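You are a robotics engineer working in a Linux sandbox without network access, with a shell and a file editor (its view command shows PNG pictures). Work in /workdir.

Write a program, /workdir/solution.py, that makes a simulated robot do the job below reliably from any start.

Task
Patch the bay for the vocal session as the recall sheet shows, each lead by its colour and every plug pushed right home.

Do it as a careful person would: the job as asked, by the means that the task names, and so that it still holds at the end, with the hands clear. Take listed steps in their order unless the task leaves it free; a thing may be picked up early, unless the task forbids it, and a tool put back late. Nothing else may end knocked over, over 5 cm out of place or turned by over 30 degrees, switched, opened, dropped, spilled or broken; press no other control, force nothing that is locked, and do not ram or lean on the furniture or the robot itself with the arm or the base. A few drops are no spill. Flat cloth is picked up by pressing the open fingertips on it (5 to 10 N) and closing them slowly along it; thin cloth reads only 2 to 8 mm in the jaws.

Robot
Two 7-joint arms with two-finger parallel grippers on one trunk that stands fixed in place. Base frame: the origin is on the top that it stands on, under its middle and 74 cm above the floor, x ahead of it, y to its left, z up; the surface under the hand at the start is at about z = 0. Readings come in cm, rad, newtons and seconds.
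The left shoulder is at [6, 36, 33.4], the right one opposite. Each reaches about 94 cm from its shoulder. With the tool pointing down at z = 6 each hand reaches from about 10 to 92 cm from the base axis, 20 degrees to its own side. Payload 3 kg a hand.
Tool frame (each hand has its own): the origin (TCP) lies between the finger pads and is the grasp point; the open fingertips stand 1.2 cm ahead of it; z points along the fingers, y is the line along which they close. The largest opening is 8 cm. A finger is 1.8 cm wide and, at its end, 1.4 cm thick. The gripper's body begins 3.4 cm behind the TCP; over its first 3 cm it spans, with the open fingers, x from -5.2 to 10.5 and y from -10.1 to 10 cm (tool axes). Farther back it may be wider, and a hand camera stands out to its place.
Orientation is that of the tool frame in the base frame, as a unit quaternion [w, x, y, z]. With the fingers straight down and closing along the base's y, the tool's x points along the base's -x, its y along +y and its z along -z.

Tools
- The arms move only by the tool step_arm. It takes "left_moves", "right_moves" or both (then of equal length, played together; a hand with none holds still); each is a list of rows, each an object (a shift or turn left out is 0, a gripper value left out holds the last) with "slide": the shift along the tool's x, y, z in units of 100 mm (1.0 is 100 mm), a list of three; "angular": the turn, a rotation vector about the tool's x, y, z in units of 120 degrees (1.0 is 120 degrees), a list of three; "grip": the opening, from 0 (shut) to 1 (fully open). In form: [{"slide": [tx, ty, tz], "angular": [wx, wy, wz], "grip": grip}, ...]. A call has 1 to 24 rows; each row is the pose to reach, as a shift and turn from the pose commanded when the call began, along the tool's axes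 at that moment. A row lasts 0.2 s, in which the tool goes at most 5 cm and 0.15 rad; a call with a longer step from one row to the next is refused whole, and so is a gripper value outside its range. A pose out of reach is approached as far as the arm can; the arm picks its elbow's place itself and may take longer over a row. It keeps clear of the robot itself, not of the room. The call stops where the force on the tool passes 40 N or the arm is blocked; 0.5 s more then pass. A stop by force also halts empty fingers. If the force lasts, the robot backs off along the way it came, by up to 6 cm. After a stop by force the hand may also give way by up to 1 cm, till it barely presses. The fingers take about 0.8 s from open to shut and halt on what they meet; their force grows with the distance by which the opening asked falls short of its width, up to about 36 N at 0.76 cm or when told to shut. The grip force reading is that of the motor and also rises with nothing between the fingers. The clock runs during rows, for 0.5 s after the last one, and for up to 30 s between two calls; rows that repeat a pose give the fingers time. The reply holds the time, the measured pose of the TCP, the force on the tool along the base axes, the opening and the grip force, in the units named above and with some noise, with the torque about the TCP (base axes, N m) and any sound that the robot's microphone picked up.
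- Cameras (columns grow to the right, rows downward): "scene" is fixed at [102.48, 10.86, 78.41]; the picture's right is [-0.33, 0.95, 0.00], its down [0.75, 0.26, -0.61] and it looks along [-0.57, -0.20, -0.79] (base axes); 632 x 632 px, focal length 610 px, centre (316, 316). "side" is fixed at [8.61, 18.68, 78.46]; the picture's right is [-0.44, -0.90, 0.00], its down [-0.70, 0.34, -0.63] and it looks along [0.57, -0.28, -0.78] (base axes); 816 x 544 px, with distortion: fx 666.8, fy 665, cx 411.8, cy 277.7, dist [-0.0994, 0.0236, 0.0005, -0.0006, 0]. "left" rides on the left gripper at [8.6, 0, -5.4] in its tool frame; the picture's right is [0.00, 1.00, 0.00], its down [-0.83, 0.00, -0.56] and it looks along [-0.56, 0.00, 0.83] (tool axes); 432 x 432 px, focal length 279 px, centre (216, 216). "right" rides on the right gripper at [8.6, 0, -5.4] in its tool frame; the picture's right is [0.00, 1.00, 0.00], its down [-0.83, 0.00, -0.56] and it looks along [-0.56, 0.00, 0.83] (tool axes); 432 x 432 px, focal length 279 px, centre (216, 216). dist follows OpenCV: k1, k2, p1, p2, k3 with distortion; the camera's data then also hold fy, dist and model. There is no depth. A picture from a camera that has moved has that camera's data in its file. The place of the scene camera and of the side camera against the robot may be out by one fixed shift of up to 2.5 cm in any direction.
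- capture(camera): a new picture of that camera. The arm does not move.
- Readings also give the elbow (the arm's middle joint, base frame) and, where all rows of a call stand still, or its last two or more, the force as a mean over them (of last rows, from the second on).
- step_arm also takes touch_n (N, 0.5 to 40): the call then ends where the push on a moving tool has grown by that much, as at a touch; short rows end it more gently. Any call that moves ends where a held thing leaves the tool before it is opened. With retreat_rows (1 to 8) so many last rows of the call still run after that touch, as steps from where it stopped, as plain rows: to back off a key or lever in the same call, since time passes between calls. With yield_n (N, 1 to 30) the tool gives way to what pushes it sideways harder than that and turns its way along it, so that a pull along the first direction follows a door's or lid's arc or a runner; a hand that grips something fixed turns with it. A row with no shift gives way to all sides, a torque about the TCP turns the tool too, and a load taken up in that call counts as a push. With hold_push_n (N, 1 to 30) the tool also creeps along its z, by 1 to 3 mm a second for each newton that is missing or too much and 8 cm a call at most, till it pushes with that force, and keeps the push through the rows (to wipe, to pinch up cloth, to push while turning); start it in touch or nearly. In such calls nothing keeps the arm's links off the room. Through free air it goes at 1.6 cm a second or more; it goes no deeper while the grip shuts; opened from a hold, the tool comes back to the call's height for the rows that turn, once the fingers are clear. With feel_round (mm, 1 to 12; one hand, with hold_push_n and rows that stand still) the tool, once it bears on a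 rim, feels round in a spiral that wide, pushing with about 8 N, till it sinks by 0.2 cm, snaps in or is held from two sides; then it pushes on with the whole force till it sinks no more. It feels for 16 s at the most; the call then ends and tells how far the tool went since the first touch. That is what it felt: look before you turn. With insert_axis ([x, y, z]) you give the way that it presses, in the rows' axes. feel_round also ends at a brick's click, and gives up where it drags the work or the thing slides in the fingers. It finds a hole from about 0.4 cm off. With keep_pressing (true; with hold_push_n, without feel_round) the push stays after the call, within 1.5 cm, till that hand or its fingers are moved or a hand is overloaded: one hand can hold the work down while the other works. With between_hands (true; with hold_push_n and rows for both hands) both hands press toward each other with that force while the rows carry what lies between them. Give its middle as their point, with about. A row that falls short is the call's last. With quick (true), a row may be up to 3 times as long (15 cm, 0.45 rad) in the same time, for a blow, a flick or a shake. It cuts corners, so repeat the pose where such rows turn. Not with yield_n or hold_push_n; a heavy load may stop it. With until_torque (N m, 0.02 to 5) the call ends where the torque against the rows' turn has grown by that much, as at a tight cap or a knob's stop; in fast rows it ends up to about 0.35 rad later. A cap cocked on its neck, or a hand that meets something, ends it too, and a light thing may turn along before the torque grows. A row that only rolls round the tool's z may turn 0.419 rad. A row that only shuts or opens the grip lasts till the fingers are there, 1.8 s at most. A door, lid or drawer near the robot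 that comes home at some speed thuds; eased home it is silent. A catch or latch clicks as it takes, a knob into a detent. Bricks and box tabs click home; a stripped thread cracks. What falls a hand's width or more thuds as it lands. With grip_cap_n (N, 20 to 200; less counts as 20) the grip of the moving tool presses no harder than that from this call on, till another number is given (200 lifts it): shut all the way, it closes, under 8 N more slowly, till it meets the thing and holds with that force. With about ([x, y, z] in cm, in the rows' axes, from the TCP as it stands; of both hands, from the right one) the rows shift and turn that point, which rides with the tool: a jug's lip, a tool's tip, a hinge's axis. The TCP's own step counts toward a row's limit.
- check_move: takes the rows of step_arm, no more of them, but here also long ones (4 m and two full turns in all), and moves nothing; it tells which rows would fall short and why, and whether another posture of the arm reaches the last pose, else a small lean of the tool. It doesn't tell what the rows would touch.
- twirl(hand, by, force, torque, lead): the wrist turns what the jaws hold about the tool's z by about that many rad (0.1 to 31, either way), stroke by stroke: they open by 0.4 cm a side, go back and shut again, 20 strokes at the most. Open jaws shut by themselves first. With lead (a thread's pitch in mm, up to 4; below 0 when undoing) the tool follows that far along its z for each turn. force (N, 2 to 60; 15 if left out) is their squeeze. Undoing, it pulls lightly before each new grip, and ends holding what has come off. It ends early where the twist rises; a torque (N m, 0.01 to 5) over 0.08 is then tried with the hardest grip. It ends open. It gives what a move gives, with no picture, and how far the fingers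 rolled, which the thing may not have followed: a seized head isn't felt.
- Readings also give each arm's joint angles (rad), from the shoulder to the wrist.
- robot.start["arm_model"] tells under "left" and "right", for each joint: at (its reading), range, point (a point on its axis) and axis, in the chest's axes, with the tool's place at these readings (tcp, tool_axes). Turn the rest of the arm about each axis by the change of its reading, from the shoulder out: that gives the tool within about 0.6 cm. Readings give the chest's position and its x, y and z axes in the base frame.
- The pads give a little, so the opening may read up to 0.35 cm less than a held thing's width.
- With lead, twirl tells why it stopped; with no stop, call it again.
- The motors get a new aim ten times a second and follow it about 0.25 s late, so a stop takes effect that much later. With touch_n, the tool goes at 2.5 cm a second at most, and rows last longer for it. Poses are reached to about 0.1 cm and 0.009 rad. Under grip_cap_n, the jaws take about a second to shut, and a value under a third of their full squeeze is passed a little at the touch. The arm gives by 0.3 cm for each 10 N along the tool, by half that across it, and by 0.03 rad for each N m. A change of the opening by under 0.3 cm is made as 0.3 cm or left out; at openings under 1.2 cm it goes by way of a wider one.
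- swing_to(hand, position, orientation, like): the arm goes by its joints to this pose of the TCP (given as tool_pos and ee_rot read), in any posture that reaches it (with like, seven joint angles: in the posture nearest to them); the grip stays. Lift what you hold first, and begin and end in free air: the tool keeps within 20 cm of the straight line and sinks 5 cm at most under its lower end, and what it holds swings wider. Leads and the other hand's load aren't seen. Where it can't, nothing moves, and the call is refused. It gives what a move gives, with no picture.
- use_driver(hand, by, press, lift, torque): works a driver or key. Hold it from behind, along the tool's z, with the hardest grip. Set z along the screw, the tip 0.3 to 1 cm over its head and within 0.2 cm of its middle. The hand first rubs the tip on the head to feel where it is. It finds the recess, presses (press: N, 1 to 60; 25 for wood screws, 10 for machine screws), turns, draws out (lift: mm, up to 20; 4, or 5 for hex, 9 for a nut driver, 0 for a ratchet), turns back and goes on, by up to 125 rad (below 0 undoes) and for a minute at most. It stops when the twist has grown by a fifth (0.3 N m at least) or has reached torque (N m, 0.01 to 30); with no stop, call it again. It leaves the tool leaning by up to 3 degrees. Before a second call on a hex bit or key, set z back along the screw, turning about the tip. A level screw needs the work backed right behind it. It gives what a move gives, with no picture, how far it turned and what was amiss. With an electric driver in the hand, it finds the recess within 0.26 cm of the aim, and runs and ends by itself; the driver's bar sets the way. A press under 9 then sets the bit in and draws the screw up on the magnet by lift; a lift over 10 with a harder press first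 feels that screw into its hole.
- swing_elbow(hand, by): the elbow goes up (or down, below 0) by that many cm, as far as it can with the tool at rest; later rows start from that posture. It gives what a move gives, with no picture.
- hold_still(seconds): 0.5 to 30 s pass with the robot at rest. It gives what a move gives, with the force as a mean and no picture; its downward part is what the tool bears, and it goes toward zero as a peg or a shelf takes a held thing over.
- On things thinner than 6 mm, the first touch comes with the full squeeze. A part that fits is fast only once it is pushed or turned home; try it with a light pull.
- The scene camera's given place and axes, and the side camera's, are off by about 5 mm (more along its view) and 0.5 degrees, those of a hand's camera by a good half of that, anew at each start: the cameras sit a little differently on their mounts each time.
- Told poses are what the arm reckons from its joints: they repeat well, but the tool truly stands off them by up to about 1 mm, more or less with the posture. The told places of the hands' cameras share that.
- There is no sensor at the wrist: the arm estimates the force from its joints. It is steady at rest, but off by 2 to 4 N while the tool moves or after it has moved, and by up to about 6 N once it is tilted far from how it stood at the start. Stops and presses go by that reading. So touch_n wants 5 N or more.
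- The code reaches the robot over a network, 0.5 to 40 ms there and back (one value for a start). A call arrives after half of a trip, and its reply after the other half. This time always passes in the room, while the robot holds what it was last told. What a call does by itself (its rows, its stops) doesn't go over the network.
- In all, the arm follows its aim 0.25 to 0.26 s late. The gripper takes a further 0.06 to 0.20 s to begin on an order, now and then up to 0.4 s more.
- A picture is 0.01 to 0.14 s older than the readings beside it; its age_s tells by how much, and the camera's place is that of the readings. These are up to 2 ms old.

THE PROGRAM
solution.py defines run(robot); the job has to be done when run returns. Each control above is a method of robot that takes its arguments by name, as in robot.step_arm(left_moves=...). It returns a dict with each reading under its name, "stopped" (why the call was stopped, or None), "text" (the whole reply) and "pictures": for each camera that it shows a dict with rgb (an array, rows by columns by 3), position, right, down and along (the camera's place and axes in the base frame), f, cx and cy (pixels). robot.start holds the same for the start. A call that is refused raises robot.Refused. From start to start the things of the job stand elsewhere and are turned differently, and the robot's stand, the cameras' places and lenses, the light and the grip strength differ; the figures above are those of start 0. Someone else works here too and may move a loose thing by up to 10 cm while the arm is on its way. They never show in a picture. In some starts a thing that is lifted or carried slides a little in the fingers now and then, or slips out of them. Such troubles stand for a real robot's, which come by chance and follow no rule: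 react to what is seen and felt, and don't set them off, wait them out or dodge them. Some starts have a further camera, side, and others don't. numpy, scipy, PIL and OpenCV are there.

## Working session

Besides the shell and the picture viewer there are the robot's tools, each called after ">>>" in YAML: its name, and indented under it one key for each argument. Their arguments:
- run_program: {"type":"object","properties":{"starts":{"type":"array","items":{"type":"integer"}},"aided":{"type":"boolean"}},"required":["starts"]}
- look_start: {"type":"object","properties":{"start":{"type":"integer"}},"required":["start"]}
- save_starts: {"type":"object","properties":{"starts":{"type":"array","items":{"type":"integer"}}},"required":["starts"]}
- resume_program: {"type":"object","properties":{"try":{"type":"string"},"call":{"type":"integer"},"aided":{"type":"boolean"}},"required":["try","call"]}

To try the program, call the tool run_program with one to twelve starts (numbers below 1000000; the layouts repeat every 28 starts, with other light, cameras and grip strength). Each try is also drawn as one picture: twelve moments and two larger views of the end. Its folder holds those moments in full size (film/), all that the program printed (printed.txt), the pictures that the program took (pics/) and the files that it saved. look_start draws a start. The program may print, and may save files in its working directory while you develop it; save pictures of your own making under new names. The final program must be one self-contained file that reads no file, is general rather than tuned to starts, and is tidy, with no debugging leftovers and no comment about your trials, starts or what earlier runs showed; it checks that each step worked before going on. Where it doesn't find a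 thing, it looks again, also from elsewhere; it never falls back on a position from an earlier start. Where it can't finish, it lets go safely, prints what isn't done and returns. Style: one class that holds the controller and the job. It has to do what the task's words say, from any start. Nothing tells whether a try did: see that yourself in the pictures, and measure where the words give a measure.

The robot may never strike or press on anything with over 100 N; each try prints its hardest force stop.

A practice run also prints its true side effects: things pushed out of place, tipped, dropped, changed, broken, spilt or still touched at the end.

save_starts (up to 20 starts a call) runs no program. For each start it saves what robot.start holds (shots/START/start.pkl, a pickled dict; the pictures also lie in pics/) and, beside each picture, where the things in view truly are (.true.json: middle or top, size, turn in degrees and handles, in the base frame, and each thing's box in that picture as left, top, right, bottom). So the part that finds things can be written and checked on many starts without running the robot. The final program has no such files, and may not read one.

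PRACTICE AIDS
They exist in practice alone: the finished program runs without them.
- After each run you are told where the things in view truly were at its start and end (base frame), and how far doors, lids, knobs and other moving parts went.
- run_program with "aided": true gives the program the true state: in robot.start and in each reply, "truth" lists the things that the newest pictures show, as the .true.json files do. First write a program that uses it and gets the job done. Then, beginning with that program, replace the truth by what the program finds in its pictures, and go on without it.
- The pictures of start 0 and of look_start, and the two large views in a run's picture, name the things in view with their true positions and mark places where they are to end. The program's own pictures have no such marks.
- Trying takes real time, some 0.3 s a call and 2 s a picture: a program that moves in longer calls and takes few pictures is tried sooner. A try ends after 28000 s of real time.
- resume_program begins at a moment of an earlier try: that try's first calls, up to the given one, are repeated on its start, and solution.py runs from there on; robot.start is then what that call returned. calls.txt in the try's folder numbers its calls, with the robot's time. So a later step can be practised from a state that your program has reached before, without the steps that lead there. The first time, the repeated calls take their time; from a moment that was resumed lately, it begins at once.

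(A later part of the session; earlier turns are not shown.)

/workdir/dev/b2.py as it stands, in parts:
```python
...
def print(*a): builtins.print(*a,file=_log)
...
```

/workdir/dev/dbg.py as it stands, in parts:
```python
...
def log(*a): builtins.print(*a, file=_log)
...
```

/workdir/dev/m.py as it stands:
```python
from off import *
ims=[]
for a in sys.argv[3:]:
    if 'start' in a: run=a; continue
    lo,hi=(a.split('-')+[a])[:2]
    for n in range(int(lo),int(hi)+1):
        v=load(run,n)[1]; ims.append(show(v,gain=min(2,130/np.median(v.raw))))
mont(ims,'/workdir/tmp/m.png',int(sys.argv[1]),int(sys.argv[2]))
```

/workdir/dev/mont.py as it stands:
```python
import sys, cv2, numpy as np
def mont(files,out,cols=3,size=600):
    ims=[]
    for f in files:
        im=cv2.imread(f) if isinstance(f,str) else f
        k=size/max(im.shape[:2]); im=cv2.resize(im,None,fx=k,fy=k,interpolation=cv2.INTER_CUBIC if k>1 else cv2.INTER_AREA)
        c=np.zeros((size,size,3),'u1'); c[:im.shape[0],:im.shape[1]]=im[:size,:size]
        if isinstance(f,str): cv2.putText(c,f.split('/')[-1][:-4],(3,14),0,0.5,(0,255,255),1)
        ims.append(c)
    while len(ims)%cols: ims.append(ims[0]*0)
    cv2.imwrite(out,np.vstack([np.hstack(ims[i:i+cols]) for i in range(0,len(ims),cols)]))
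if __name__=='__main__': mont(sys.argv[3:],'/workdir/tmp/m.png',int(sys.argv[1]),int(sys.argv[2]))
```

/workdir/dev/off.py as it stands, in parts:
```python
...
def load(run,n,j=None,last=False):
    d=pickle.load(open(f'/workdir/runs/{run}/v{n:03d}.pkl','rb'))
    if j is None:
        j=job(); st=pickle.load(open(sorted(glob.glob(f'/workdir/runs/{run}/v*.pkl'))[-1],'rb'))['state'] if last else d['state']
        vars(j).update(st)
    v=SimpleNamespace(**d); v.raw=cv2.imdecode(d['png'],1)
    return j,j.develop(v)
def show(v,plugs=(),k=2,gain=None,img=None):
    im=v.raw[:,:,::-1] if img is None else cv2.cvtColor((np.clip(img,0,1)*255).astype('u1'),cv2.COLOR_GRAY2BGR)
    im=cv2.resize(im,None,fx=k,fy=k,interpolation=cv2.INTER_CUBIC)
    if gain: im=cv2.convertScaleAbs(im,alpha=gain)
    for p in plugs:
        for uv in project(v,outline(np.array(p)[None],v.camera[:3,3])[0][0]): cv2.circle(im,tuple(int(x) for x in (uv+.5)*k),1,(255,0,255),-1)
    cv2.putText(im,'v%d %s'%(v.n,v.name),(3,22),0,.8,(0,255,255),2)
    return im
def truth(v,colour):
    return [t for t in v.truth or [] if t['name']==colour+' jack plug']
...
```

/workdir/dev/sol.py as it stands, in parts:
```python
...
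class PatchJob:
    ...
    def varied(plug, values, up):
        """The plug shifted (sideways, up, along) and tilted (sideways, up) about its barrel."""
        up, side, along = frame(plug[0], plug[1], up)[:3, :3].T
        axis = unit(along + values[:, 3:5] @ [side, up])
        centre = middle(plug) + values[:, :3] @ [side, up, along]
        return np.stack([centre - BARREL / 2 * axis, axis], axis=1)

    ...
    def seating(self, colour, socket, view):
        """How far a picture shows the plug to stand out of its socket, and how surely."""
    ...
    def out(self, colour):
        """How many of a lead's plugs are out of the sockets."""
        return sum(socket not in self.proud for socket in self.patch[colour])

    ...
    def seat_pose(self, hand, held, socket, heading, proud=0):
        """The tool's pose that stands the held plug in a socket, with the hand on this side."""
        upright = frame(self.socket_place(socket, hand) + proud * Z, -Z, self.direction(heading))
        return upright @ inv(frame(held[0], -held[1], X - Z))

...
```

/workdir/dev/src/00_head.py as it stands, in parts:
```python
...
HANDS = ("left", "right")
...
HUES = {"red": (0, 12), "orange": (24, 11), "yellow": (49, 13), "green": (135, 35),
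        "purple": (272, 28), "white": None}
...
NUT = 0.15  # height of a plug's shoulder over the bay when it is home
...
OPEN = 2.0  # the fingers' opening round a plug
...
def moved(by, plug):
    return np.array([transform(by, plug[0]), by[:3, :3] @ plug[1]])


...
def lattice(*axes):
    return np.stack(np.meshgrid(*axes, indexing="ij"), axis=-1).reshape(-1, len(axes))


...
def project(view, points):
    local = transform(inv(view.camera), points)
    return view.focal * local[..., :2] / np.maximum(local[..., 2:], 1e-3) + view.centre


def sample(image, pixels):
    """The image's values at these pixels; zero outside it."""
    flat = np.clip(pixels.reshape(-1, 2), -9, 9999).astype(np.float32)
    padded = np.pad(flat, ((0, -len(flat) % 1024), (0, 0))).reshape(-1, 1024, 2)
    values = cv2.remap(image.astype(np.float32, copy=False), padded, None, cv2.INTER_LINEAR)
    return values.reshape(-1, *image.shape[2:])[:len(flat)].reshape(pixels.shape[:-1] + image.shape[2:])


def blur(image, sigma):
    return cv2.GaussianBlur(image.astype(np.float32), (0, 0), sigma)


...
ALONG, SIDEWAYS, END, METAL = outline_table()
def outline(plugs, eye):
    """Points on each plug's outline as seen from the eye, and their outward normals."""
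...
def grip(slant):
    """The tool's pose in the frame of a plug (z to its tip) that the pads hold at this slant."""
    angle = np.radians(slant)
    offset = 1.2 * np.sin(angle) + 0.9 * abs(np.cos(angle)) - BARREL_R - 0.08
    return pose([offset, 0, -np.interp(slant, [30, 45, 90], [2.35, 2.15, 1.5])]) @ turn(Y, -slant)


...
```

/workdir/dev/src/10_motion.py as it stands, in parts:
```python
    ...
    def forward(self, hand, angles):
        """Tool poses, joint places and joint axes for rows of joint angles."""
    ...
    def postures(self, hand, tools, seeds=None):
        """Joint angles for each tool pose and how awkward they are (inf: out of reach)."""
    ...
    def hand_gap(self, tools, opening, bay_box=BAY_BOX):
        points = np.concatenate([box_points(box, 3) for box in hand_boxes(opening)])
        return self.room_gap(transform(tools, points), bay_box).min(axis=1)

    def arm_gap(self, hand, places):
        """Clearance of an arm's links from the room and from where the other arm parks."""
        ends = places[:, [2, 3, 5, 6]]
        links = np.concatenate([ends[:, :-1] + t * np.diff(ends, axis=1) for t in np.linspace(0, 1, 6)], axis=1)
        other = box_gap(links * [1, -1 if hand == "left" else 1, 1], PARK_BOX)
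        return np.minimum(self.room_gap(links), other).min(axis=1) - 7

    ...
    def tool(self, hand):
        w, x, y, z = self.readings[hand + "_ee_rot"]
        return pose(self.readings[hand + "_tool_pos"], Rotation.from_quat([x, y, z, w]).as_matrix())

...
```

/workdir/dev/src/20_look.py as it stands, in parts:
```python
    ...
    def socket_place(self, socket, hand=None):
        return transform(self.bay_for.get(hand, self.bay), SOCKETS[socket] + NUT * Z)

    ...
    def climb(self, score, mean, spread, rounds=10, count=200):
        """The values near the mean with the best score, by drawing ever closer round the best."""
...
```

View /workdir/tmp/m.png

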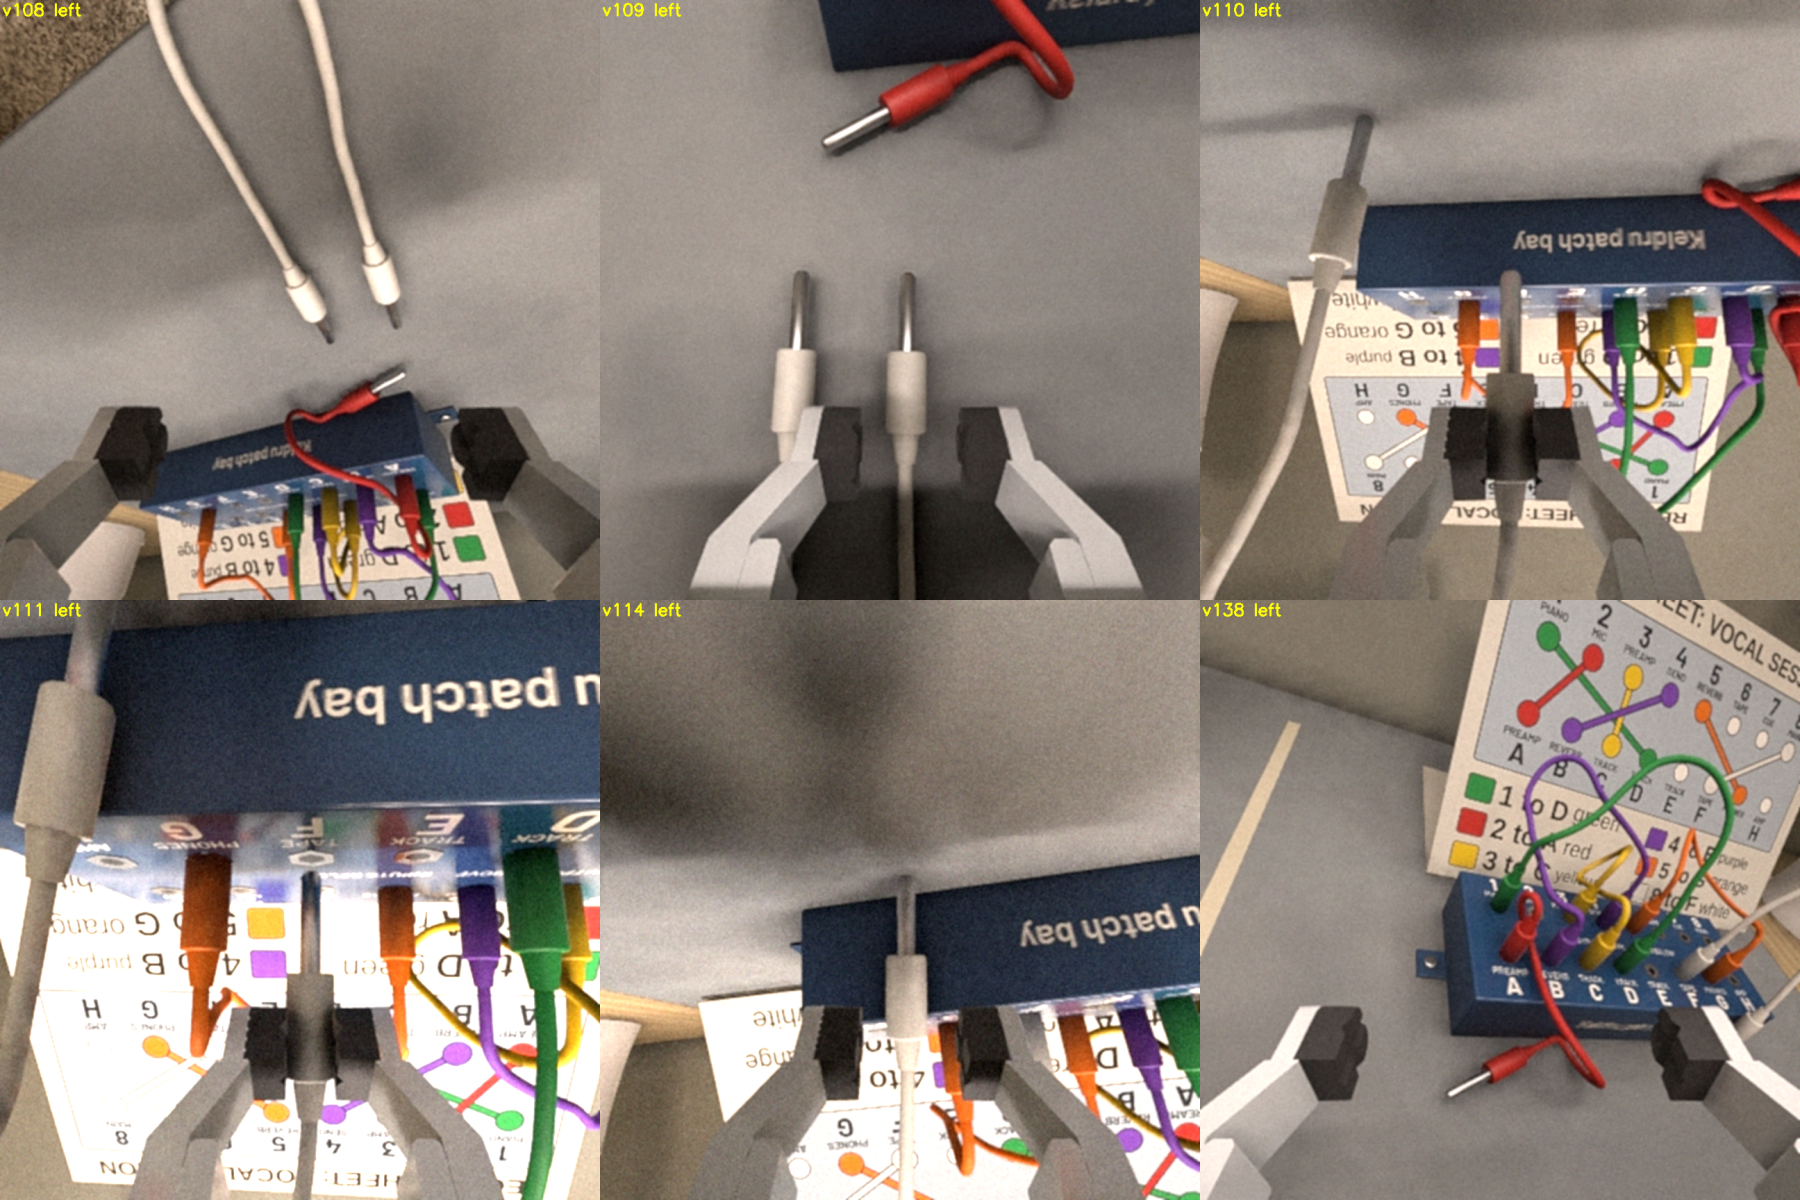

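```bash
cd /workdir/dev; cat p1.py; cat > q1.py <<'E'
from off import *
j,v=load('016_start10',33)
a=j.arms['right']; print(a.low,a.high); a=j.arms['left']; print(a.low,a.high)
for held in ([[0.95,0,2.13]],[[0.74,0,2.52]]):
    h=np.array([held[0],moved(inv(grip(44)),[0*Z,-Z])[1]])
    hs=np.arange(-150,181,10)
    for hand in HANDS:
        tools=np.array([j.seat_pose(hand,h,(0,3),x) for x in hs])
        print(hand,' '.join('%d:%.0f'%(x,c) for x,c in zip(hs,j.postures(hand,tools)[1]) if c<99))
    print('gap',' '.join('%d:%.1f'%(x,c) for x,c in zip(hs,j.hand_gap(tools,OPEN))))
print(j.sheet[:3,3])
for n in (16,17,18,21,22,40,41,42,45,46):
    v=load('016_start15',n,j)[1]; print(n,[(t['centre'],t.get('yaw',t.get('turn')),t['tilt']) for t in truth(v,'yellow' if n<30 else 'red')])
print(t) if 0 else print(truth(v,'red')[0])
E
python3 q1.py; python3 m.py 3 500 016_start6 38-40
```

```text
from off import *
import json
for s in (0,1,3,13,20):
    j=job(s); j.bay=pose([52,-21,5])
    th={tuple(t['centre']):t for c in('scene','side') for t in json.load(open(f'../shots/{s}/pics/000_{c}.true.json'))['things'] if 'plug' in t['name']}.values()
    views=[j.as_view('scene',j.robot.start['pictures']['scene']),j.as_view('side',j.robot.start['pictures']['side'])]
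    b=j.spot_bay(views); y=-26 if b is not None and b[1,3]<-23.8 else -21
    j.bay=pose([52,y,5]); j.bay_for={h:j.bay for h in HANDS}; j.sheet=j.bay@pose([0,-14 if s==0 else -9.5,-5])@turn(Z,180)@turn(X,60)
    j.patch=dict(red=((0,1),(1,0)),orange=((0,4),(1,6)),yellow=((0,2),(1,2)),green=((0,0),(1,3)),purple=((0,3),(1,1)),white=((0,7),(1,5)))
    for t in th:
        ax=turn(Z,t['yaw']-180)[:3,1]; j.loose[t['name'].split()[0]].append(np.array([np.array([*t['centre'][:2],.69])-.4*ax,ax]))
    out=[];t0=time.time()
    for c in j.unfinished():
        r,f=j.patch[c]
        if j.loose[c]:
            g=j.choose_grasp(c,j.loose[c],f); k=''
            if g is None: g=j.choose_grasp(c,j.loose[c]); k='RELAY'
            out.append(f'{c[0]}{k}:'+(f'{g.hand[0]}{np.degrees(np.arccos(g.hold[2,2])):.0f}/{g.cost:.0f}' if g else 'NONE')+(str(np.round(j.loose[c][0][0,:2]).astype(int)) if k or g.cost>12 else ''))
        j.loose[c]=[]; j.proud[f]=0
        if s in(0,1):
            ax=unit(np.array([0,-.34,.94])); p=np.array([j.socket_place(f)+[5*np.sign(SOCKETS[r][0]-SOCKETS[f][0]+.1),4.8,-1.8]-.4*ax,ax])
            g=j.choose_grasp(c,[p],r)
            if g: st=j.choose_seat(c,g.hand,moved(inv(g.hold),[0*Z,-Z]),r)
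            out.append(f'[2nd {g.hand[0]}{np.degrees(np.arccos(g.hold[2,2])):.0f}/{g.cost:.1f} h{st.heading}{"S"*int(st.staged)} {st.cost:.1f}]' if g else '[2nd none]')
        j.proud[r]=0
    print(s,y,*out,'%.0fs'%(time.time()-t0))
[-2.86 -1.73 -2.86  0.1  -2.86 -0.58 -3.65] [2.86 1.73 2.86 3.04 2.86 3.12 2.08]
[-2.86 -1.73 -2.86  0.1  -2.86 -0.58 -3.65] [2.86 1.73 2.86 3.04 2.86 3.12 2.08]
left -50:2 -40:1 -30:1 -20:1 -10:1 0:1 10:1 20:1 30:2 40:2 50:2
right -150:1 -140:1 -130:1 -120:1 -110:1 -100:1 -90:1 -80:1 -70:1 -60:1 -50:1 -40:1 -30:1 -20:1 -10:2 0:2 10:3 70:1 130:1 140:1 150:2 160:2
gap -150:-1.6 -140:-0.4 -130:0.9 -120:0.5 -110:-0.5 -100:-0.6 -90:-0.3 -80:-0.8 -70:-1.2 -60:-1.2 -50:-1.2 -40:-0.2 -30:0.7 -20:0.9 -10:0.9 0:0.9 10:0.9 20:0.9 30:0.7 40:-0.2 50:-1.2 60:-1.2 70:-1.2 80:-1.2 90:-1.2 100:-1.2 110:-1.0 120:0.5 130:-0.2 140:-1.5 150:-2.5 160:-3.1 170:-3.2 180:-3.2
left -50:2 -40:1 -30:1 -20:1 -10:1 0:1 10:1 20:1 30:2 40:2 50:2
right -150:2 -140:1 -130:1 -120:1 -110:1 -100:1 -90:1 -80:1 -70:1 -60:1 -50:1 -40:1 -30:1 -20:1 -10:2 0:2 10:3 70:1 130:1 140:2 150:2
gap -150:-1.9 -140:-0.6 -130:0.9 -120:0.7 -110:-0.1 -100:-0.2 -90:-0.1 -80:-0.4 -70:-1.1 -60:-1.1 -50:-1.1 -40:-0.1 -30:0.9 -20:1.0 -10:1.0 0:1.0 10:1.0 20:1.0 30:0.9 40:-0.1 50:-1.1 60:-1.1 70:-1.1 80:-1.1 90:-1.1 100:-1.1 110:-0.8 120:0.7 130:-0.4 140:-1.8 150:-2.8 160:-3.4 170:-3.5 180:-3.5
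[ 56.61 -32.59   0.3 ]
16 [([51.8, -8.2, 3.3], -1.0, 13), ([56.7, -6.9, 9.8], -2.0, 1)]
17 [([51.7, -14.5, 3.3], -4.0, 15), ([56.7, -18.9, 9.8], -2.0, 1)]
18 [([51.8, -14.3, 3.3], -6.0, 18), ([56.6, -18.9, 5.4], -4.0, 0)]
21 [([61.5, -22.2, 21.6], -85.0, 2), ([56.6, -18.9, 5.4], -4.0, 0)]
22 [([56.6, -23.1, 9.8], -85.0, 1), ([56.6, -18.9, 5.4], -4.0, 1)]
40 [([58.0, -9.3, 3.3], 5.0, 12), ([62.9, -6.9, 9.7], -2.0, 3)]
41 [([58.0, -14.5, 3.3], -11.0, 14), ([62.9, -18.8, 9.8], -2.0, 2)]
42 [([58.1, -14.4, 3.3], -10.0, 15), ([62.8, -18.9, 5.4], -2.0, 0)]
45 [([64.6, -24.0, 21.6], -110.0, 1), ([62.8, -18.9, 5.4], -2.0, 0)]
46 [([59.7, -23.1, 9.7], -110.0, 0), ([62.8, -18.9, 5.4], -2.0, 0)]
{'name': 'red jack plug', 'centre': [59.7, -23.1, 9.7], 'size': [1.4, 1.4, 6.8], 'yaw': -110.0, 'tilt': 0, 'foot_top_z': [6.3, 13.1]}
```

View /workdir/tmp/m.png

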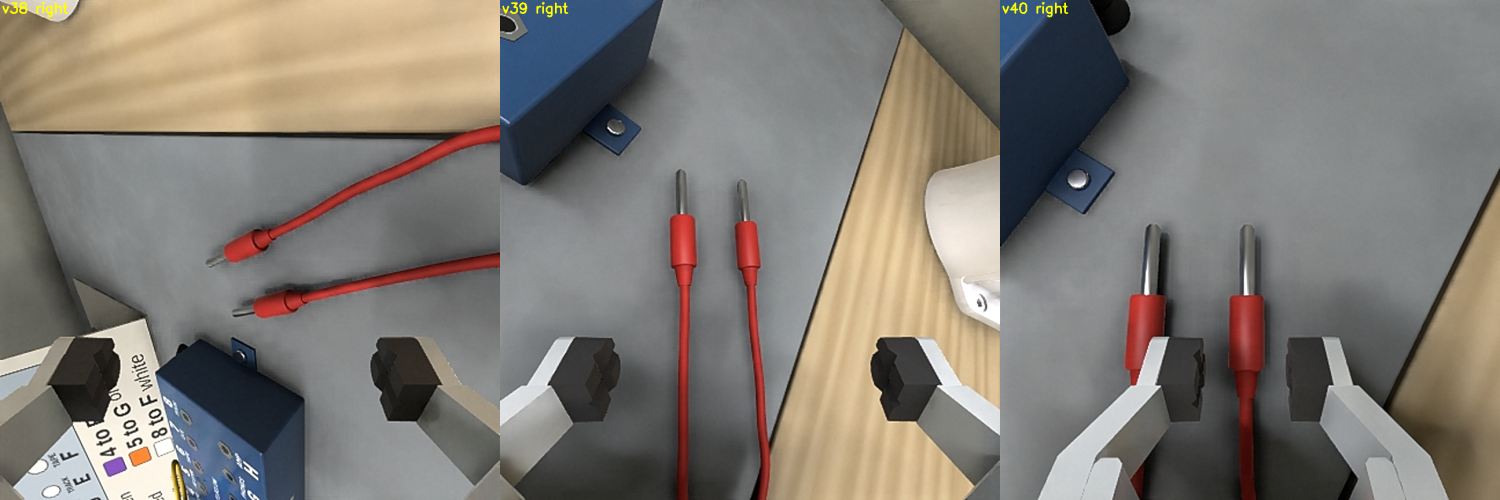

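```bash
cd /workdir/dev; cat > q1.py <<'E'
from off import *
j,v=load('016_start10',33)
h=moved(inv(grip(44)),[0*Z,-Z])
hs=np.arange(30,151,20)
for sock in ((0,2),):
  for hand in HANDS:
    arm=j.arms[hand]
    tools=np.array([j.seat_pose(hand,h,sock,x) for x in hs])
    ang,c=j.postures(hand,tools); t,pl,_=j.forward(hand,ang)
    length = norm(arm.points[3] - arm.points[0]) + norm(arm.points[5] - arm.points[3])
    for k,x in enumerate(hs):
        seeds=j.random.uniform(arm.low,arm.high,(100,7)); a2,c2=j.postures(hand,np.repeat(tools[k:k+1],100,0),seeds)
        print(hand,x,ang[k].round(1),'c%.1f'%c[k],'err%.1f'%norm((t[k]-tools[k])[:3,3]),'gap%.1f'%j.arm_gap(hand,pl)[k],'slack%.1f'%(length-norm(pl[k,5]-pl[k,0])),pl[k,5].round(),'| best %.1f'%c2.min(),a2[c2.argmin()].round(1) if c2.min()<99 else '')
print(arm.points,arm.tool[:3,3],length)
E
python3 q1.py
```

```text
left 30 [ 0.6  1.   0.3  1.7 -0.  -0.2 -0.4] c1.5 err0.0 gap2.5 slack12.8 [44. -6. 16.] | best 0.7 [ 1.1  0.9 -0.2  1.5  1.7  0.1 -1.7]
left 50 [ 1.1  1.  -0.2  1.7  0.3 -0.2  0.1] c1.5 err0.0 gap2.5 slack12.6 [41. -9. 16.] | best 0.9 [ 0.3  1.1  0.7  1.5 -2.   0.4  1.5]
left 70 [ 1.5  1.1 -0.7  1.6  0.3 -0.   0.6] cinf err0.0 gap-5.8 slack11.8 [ 39. -11.  17.] | best 1.9 [ 0.5  1.   0.5  1.5 -1.8  0.6  1.8]
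left 90 [ 1.6  1.2 -0.9  1.5  0.2  0.3  1.2] cinf err0.0 gap-7.4 slack9.7 [ 39. -15.  20.] | best 2.4 [ 0.9  0.9  0.   1.4 -1.2  0.7  1.9]
left 110 [ 1.6  1.3 -0.9  1.3  0.1  0.7  1.5] cinf err0.0 gap-7.6 slack5.8 [ 39. -20.  22.] | best inf 
left 130 [ 1.3  1.4 -0.8  0.8  0.   1.2  1.8] cinf err0.0 gap-3.2 slack0.8 [ 41. -25.  24.] | best inf 
left 150 [ 1.3  1.4 -0.7  0.7  0.   1.5  2. ] cinf err4.8 gap-1.9 slack0.6 [ 41. -26.  25.] | best inf 
right 30 [-0.1  0.5  0.6  2.2 -1.4  1.1 -3.6] cinf err0.0 gap2.5 slack25.8 [ 48. -17.  27.] | best inf 
right 50 [ 0.4  0.4 -0.   2.3 -1.6  0.6 -3.6] cinf err0.0 gap2.5 slack28.8 [ 46. -21.  27.] | best 2.6 [-1.9 -0.9  2.5  2.   2.4 -0.4 -0.9]
right 70 [ 1.2  0.7 -0.9  2.2 -2.3  0.1 -3.1] c0.9 err0.0 gap2.5 slack25.8 [ 49. -19.  28.] | best 0.9 [ 1.2  0.7 -0.9  2.2 -2.3  0.1 -3.1]
right 90 [ 0.7  0.6 -0.4  2.6  0.2 -0.6  0.3] cinf err3.9 gap0.4 slack36.7 [ 35. -26.  17.] | best 2.3 [ 0.3  0.4 -0.1  2.3 -2.7  0.4 -3.4]
right 110 [-0.1  0.6  0.3  2.6  0.  -0.6 -0.3] cinf err5.2 gap-0.2 slack37.2 [ 35. -28.  17.] | best 2.6 [ 1.5  0.8 -1.   2.4  2.6  0.6 -2. ]
right 130 [-0.7  0.8  0.8  2.6 -0.2 -0.6 -0.8] cinf err0.0 gap0.9 slack36.3 [ 38. -31.  18.] | best 0.7 [ 0.9  0.5 -0.7  2.4  2.3  0.6 -2.5]
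right 150 [ 0.1  0.4  0.   2.4  1.8  0.6 -2.6] c1.6 err0.0 gap1.4 slack29.3 [ 48. -29.  27.] | best 1.6 [-0.1  0.4  0.3  2.3  1.8  0.5 -2.6]
[[  5.99 -36.    33.4 ]
 [  5.99 -36.    33.4 ]
 [  3.12 -36.05  64.87]
 [ 11.32 -35.56  65.62]
 [ 46.89 -33.5   49.09]
 [ 46.89 -33.5   49.09]
 [ 55.68 -33.01  38.39]] [ 55.67 -33.01  28.39] 71.93818611331098
```

View /workdir/runs/016_start25/film.png

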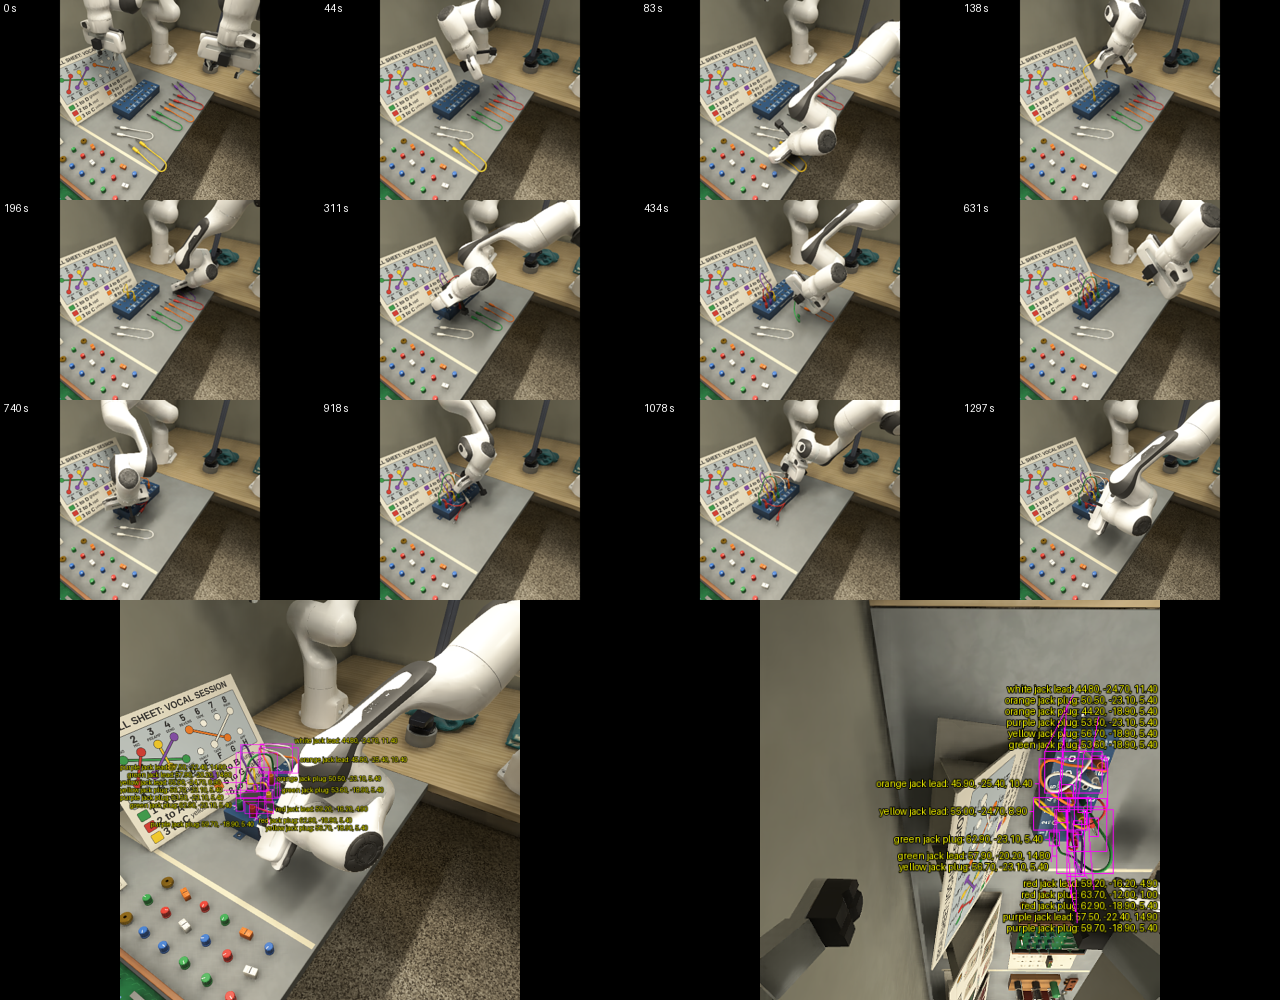

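```bash
cd /workdir/dev; cat > q1.py <<'E'
from off import *
k=0
for f in sorted(glob.glob('../runs/0*/v*.pkl')):
    d=pickle.load(open(f,'rb'))
    if not isinstance(d,dict): continue
    for c in HUES:
        t=[t for t in d.get('truth') or [] if t['name']==c+' jack plug']
        z=sorted(x['centre'][2] for x in t)
        if len(z)==2 and z[1]>11 and abs(z[0]-5.6)>0.35 and k<14: k+=1; print(f[8:],c,[(x['centre'],x['tilt']) for x in t])
E
python3 q1.py
cat > q2.py <<'E'
from off import *
import re
def edges(plugs,view,shades):
    points, normals = outline(plugs, view.camera[:3, 3])
    deep,inner,outer=(sample(shades, project(view, points + d * normals)) for d in (-0.21,-0.07,0.07))
    a=np.tanh(norm(inner-outer,axis=2)/0.6); b=np.tanh(norm(inner-deep,axis=2)/0.6)
    return (a-K*b*(1-METAL)).mean(axis=1)
ims=[]
for run in sorted(glob.glob('../runs/016*')):
    run=run[8:]; col=None; last=None
    for line in open(f'../runs/{run}/log.txt'):
        if line.startswith('> advance'): col=line.split()[2]
        m=re.match(r'< held v(\d+) p\S+\((\S+)\) -> p\S+\((\S+)\)',line)
        if m and (col=='white' or int(m[1])%7==0):
            j,v=load(run,int(m[1])); held=moved(inv(grip(44)),[0*Z,-Z])
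            expected, side = moved(v.tool, held), v.tool[:3, :3] @ (X - Z); shades=np.log(blur(v.raw,.8)+10); out=[]
            for K in (0,0.5):
                def score(values): return edges(j.varied(expected, values, side),v,shades)- np.log1p((values / [0.08, 0.1, 0.3, 0.02, 0.06]) ** 2) @ [0.02, 0.04, 0.03, 0.03, 0.06]
                grid = lattice([0], np.arange(-0.4, 0.41, 0.2), np.arange(-1.5, 1.5, 0.08), [0], np.arange(-0.5, 0.51, 0.1))
                values, f = j.climb(score, grid[score(grid).argmax()], [0.05, 0.15, 0.08, 0.015, 0.1])
                far=grid[abs(grid[:,2]-values[2])>.45]
                p=j.varied(expected, values[None], side)[0]; out.append('%s %.2f/%.2f'%(moved(inv(v.tool),p)[0],f,score(far).max()))
            print(run[9:],m[1],col,m[3],*out)
            if col=='white': ims.append(show(v,[p],gain=1.4)[300:800,230:630])
mont(ims,'/workdir/tmp/m.png',5,330)
E
python3 q2.py
```

```text
015_start15/v016.pkl green [([59.4, -4.5, 11.7], 90), ([55.0, -5.8, 0.8], 82)]
015_start15/v039.pkl red [([41.8, -8.4, 1.1], 76), ([37.5, -8.4, 11.6], 90)]
015_start15/v106.pkl yellow [([78.3, -8.0, 0.8], 82), ([74.3, -8.6, 11.7], 90)]
015_start15/v151.pkl yellow [([60.7, -10.8, 29.3], 64), ([56.7, -7.6, 34.2], 1)]
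015_start15/v158.pkl yellow [([62.1, -8.5, 28.9], 63), ([56.6, -7.8, 34.3], 2)]
015_start15/v175.pkl purple [([31.6, -3.9, 1.1], 76), ([27.4, -5.0, 11.7], 90)]
015_start15/v184.pkl purple [([55.1, -11.9, 22.4], 52), ([59.2, -17.8, 7.8], 38)]
015_start15/v200.pkl purple [([53.6, -7.8, 33.8], 8), ([56.7, -3.5, 20.3], 20)]
015_start15/v216.pkl orange [([50.3, -4.6, 11.7], 90), ([45.9, -5.3, 0.8], 82)]
015_start25/v016.pkl green [([57.9, -7.4, 11.7], 90), ([53.5, -7.1, 0.8], 82)]
015_start25/v025.pkl green [([58.7, -16.1, 6.3], 38), ([58.3, -12.3, 22.6], 66)]
015_start25/v067.pkl red [([41.6, -4.4, 0.8], 82), ([36.5, -4.6, 11.7], 87)]
015_start25/v118.pkl yellow [([77.6, -3.6, 1.0], 77), ([73.3, -2.9, 11.7], 90)]
015_start25/v169.pkl purple [([30.1, -10.4, 1.0], 76), ([26.0, -8.7, 11.8], 90)]
10 21 yellow 0.96,0.02,2.04 [0.95 0.02 2.02] 0.89/0.55 [0.93 0.02 2.01] 0.73/0.49
10 28 purple 0.92,0.02,2.15 [0.98 0.02 2.07] 0.92/0.56 [0.97 0.02 2.06] 0.79/0.43
10 35 purple 0.74,-0.01,2.44 [1.04 0.   2.14] 0.70/0.46 [1.04 0.01 2.15] 0.58/0.35
10 49 red 0.90,0.00,2.11 [0.96 0.02 2.06] 0.95/0.59 [0.95 0.02 2.05] 0.78/0.42
10 63 green 1.01,0.02,2.12 [1.05 0.02 2.09] 0.92/0.68 [1.04 0.03 2.08] 0.74/0.50
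10 84 orange 1.00,0.04,2.01 [0.99 0.04 2.05] 0.92/0.57 [0.98 0.04 2.03] 0.76/0.43
10 126 green 0.62,0.01,2.34 [ 1.01 -0.02  2.1 ] 0.85/0.64 [ 1.   -0.01  2.09] 0.70/0.52
15 21 yellow 0.93,-0.01,2.03 [ 0.91 -0.01  2.03] 0.86/0.47 [ 0.89 -0.01  2.03] 0.70/0.40
15 28 purple 0.95,0.02,2.18 [1.04 0.02 2.12] 0.88/0.57 [0.99 0.02 2.13] 0.74/0.47
15 70 orange 0.96,-0.03,2.11 [ 0.99 -0.    2.12] 0.91/0.55 [ 0.97 -0.01  2.11] 0.72/0.41
15 105 red 1.00,0.01,2.19 [1.05 0.02 2.14] 0.92/0.59 [1.04 0.03 2.14] 0.71/0.42
15 110 white 0.27,0.05,1.33 [0.94 0.03 2.03] 0.78/0.45 [0.93 0.03 2.03] 0.65/0.37
15 111 white 0.51,0.02,1.64 [0.93 0.03 2.1 ] 0.81/0.56 [0.84 0.03 2.14] 0.65/0.47
25 21 yellow 0.95,0.02,2.16 [0.99 0.01 2.09] 0.86/0.55 [0.97 0.01 2.1 ] 0.70/0.43
25 28 purple 0.88,-0.00,2.08 [ 0.98 -0.    2.01] 0.87/0.60 [ 0.93 -0.01  2.01] 0.70/0.48
25 91 red 0.65,0.02,2.30 [1.16 0.   2.13] 0.83/0.57 [1.02 0.   2.16] 0.66/0.42
25 105 white 0.49,0.03,1.61 [0.93 0.01 2.02] 0.77/0.50 [0.83 0.01 2.2 ] 0.64/0.40
25 106 white -0.06,0.03,1.01 [ 0.93 -0.    2.14] 0.83/0.56 [0.91 0.   2.13] 0.69/0.50
25 116 white 0.01,0.03,1.10 [0.97 0.01 2.13] 0.76/0.47 [0.97 0.01 2.12] 0.64/0.36
25 117 white 0.43,0.04,1.53 [1.01 0.01 2.1 ] 0.84/0.59 [1.   0.02 2.1 ] 0.70/0.48
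6 35 purple 0.83,-0.02,2.34 [ 1.   -0.    2.09] 0.83/0.61 [ 0.99 -0.    2.1 ] 0.69/0.47
6 42 red 0.92,-0.01,2.12 [ 1.   -0.01  2.07] 0.92/0.58 [ 0.96 -0.03  2.06] 0.79/0.50
6 98 white 0.41,0.05,1.61 [0.98 0.02 2.06] 0.84/0.54 [0.96 0.03 2.05] 0.75/0.46
6 99 white 0.39,0.01,1.58 [ 0.96 -0.01  2.07] 0.86/0.63 [0.96 0.04 2.03] 0.75/0.54
6 109 white 1.04,0.01,2.02 [0.99 0.01 2.03] 0.78/0.53 [0.98 0.01 2.04] 0.68/0.44
6 110 white 0.08,0.03,1.03 [0.97 0.01 2.03] 0.86/0.60 [0.98 0.03 2.05] 0.75/0.50
```

View /workdir/tmp/m.png

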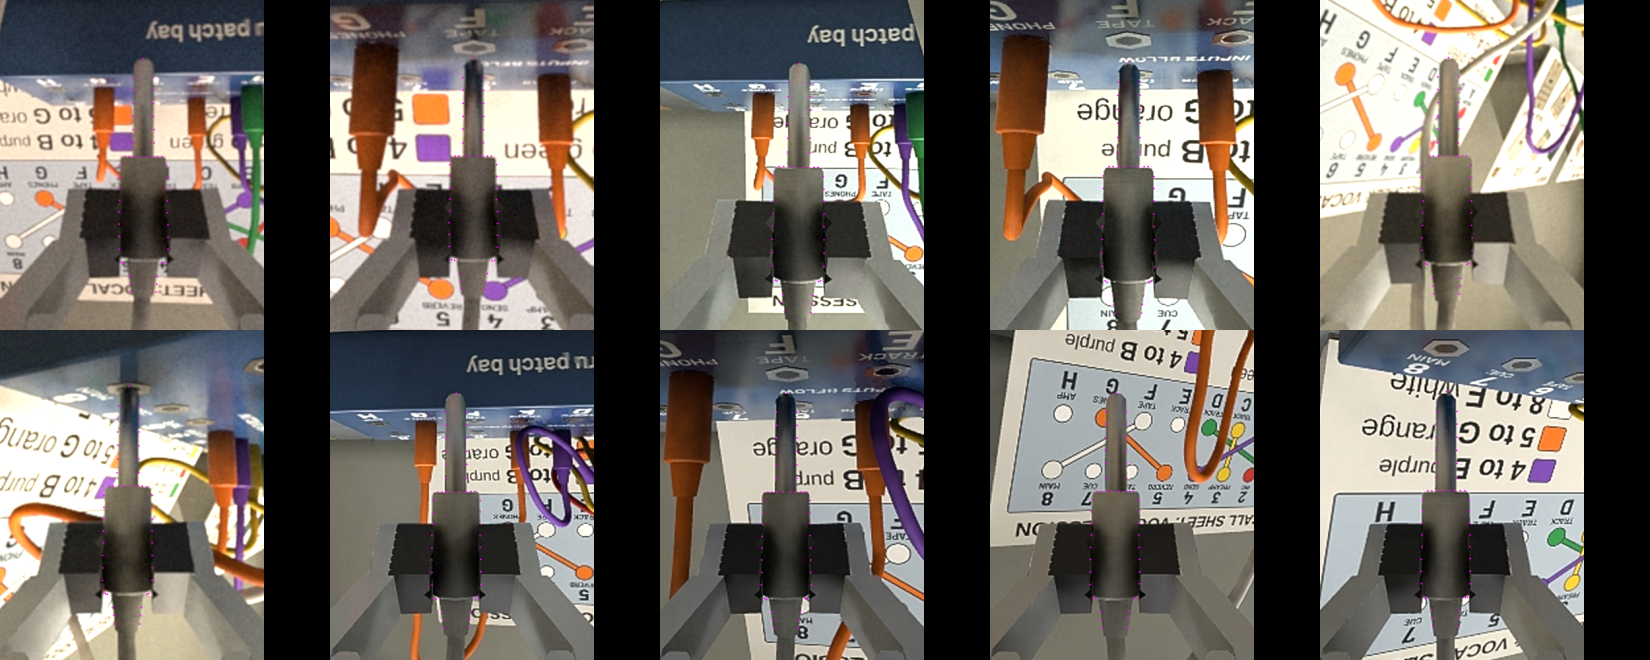

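```bash
cd /workdir/dev; cat > q3.py <<'E'
from off import *
import re
def hole(j,socket,view):
    angles=np.radians(np.arange(0,360,30)); ring=np.column_stack([np.cos(angles),np.sin(angles),0*angles])
    place=j.socket_place(socket,view.name)-NUT*Z
    value=blur(view.raw.min(axis=2),0.6)*view.clear
    inner,outer=(sample(value,project(view,place+r*ring)) for r in (0.1,0.5))
    return np.log((outer.min()+10)/(inner.mean()+10))
E=[];F=[];Hh=[]
for run in sorted(glob.glob('../runs/016*')):
    run=run[8:]; views=[]
    for line in open(f'../runs/{run}/log.txt'):
        m=re.match(r'   seating \(\w+,\(\d,\d\),v(\d+)\)',line)
        if m and int(m[1]) not in views: views.append(int(m[1]))
    for n in views:
        j,v=load(run,n)
        for c in HUES:
            if c=='white' or len(truth(v,c))<2: continue
            for s in j.patch[c]:
                t=[t for t in truth(v,c) if norm(np.array(t['centre'])[:2]-j.socket_place(s)[:2])<.5]
                (F if t else E).append((round(hole(j,s,v),2),run[9:],n,s))
                h,f=j.seating(c,s,v); Hh.append((h-(t[0]['centre'][2]-5.4) if t else 9,f,s))
print('filled',len(F),sorted(F)[-6:]); print('empty',len(E),np.percentile([e[0] for e in E],[10,25,50,75,90]))
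print([ (e[0],e[2]) for e in E if e[3]==(0,1) and e[2]>100])
a=np.array([h[:2] for h in Hh])
for lo,hi in ((.35,.45),(.45,.55),(.55,.7),(.7,2)):
    b=a[(a[:,1]>lo)&(a[:,1]<=hi),0]; print(lo,len(b),(b==9).sum(),np.percentile(b[b<9],[0,2,10,50,90,98,100]))
E
python3 q3.py | sed 's/np.float32//g'
```

```text
filled 1242 [((0.27), '15', 129, (0, 2)), ((0.29), '10', 39, (0, 3)), ((0.3), '10', 103, (0, 4)), ((0.33), '15', 138, (0, 2)), ((0.34), '15', 120, (0, 2)), ((0.35), '15', 64, (1, 1))]
empty 398 [-0.23  0.1   0.82  1.03  1.2 ]
[((-0.68), 115), ((-0.18), 116), ((0.03), 117), ((-0.25), 118), ((-0.32), 119), ((-0.05), 120), ((-0.7), 124), ((-0.23), 125), ((0.14), 126), ((-0.26), 127), ((-0.1), 128), ((-0.02), 129), ((-0.76), 133), ((-0.2), 134), ((0.13), 135), ((-0.39), 136), ((-0.18), 137), ((-0.17), 138), ((-0.63), 107), ((-0.17), 108), ((-0.28), 109), ((1.18), 110), ((0.05), 111), ((0.03), 112), ((-1.1), 118), ((-0.09), 119), ((0.34), 120), ((0.99), 121), ((-1.49), 122), ((0.66), 123), ((-0.65), 125), ((-0.2), 126), ((-0.23), 127), ((1.24), 128), ((-0.04), 129), ((1.2), 130), ((-0.81), 140), ((-0.09), 141), ((0.15), 142), ((0.1), 143), ((0.0), 144), ((0.16), 145)]
0.35 157 0 [-0.58 -0.36 -0.28 -0.    0.44  1.49  1.68]
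0.45 158 0 [-0.66 -0.34 -0.2   0.04  0.36  0.59  1.  ]
0.55 351 0 [-0.46 -0.2  -0.12  0.04  0.2   0.32  0.56]
0.7 346 0 [-0.2  -0.16 -0.12 -0.04  0.06  0.16  0.24]
```

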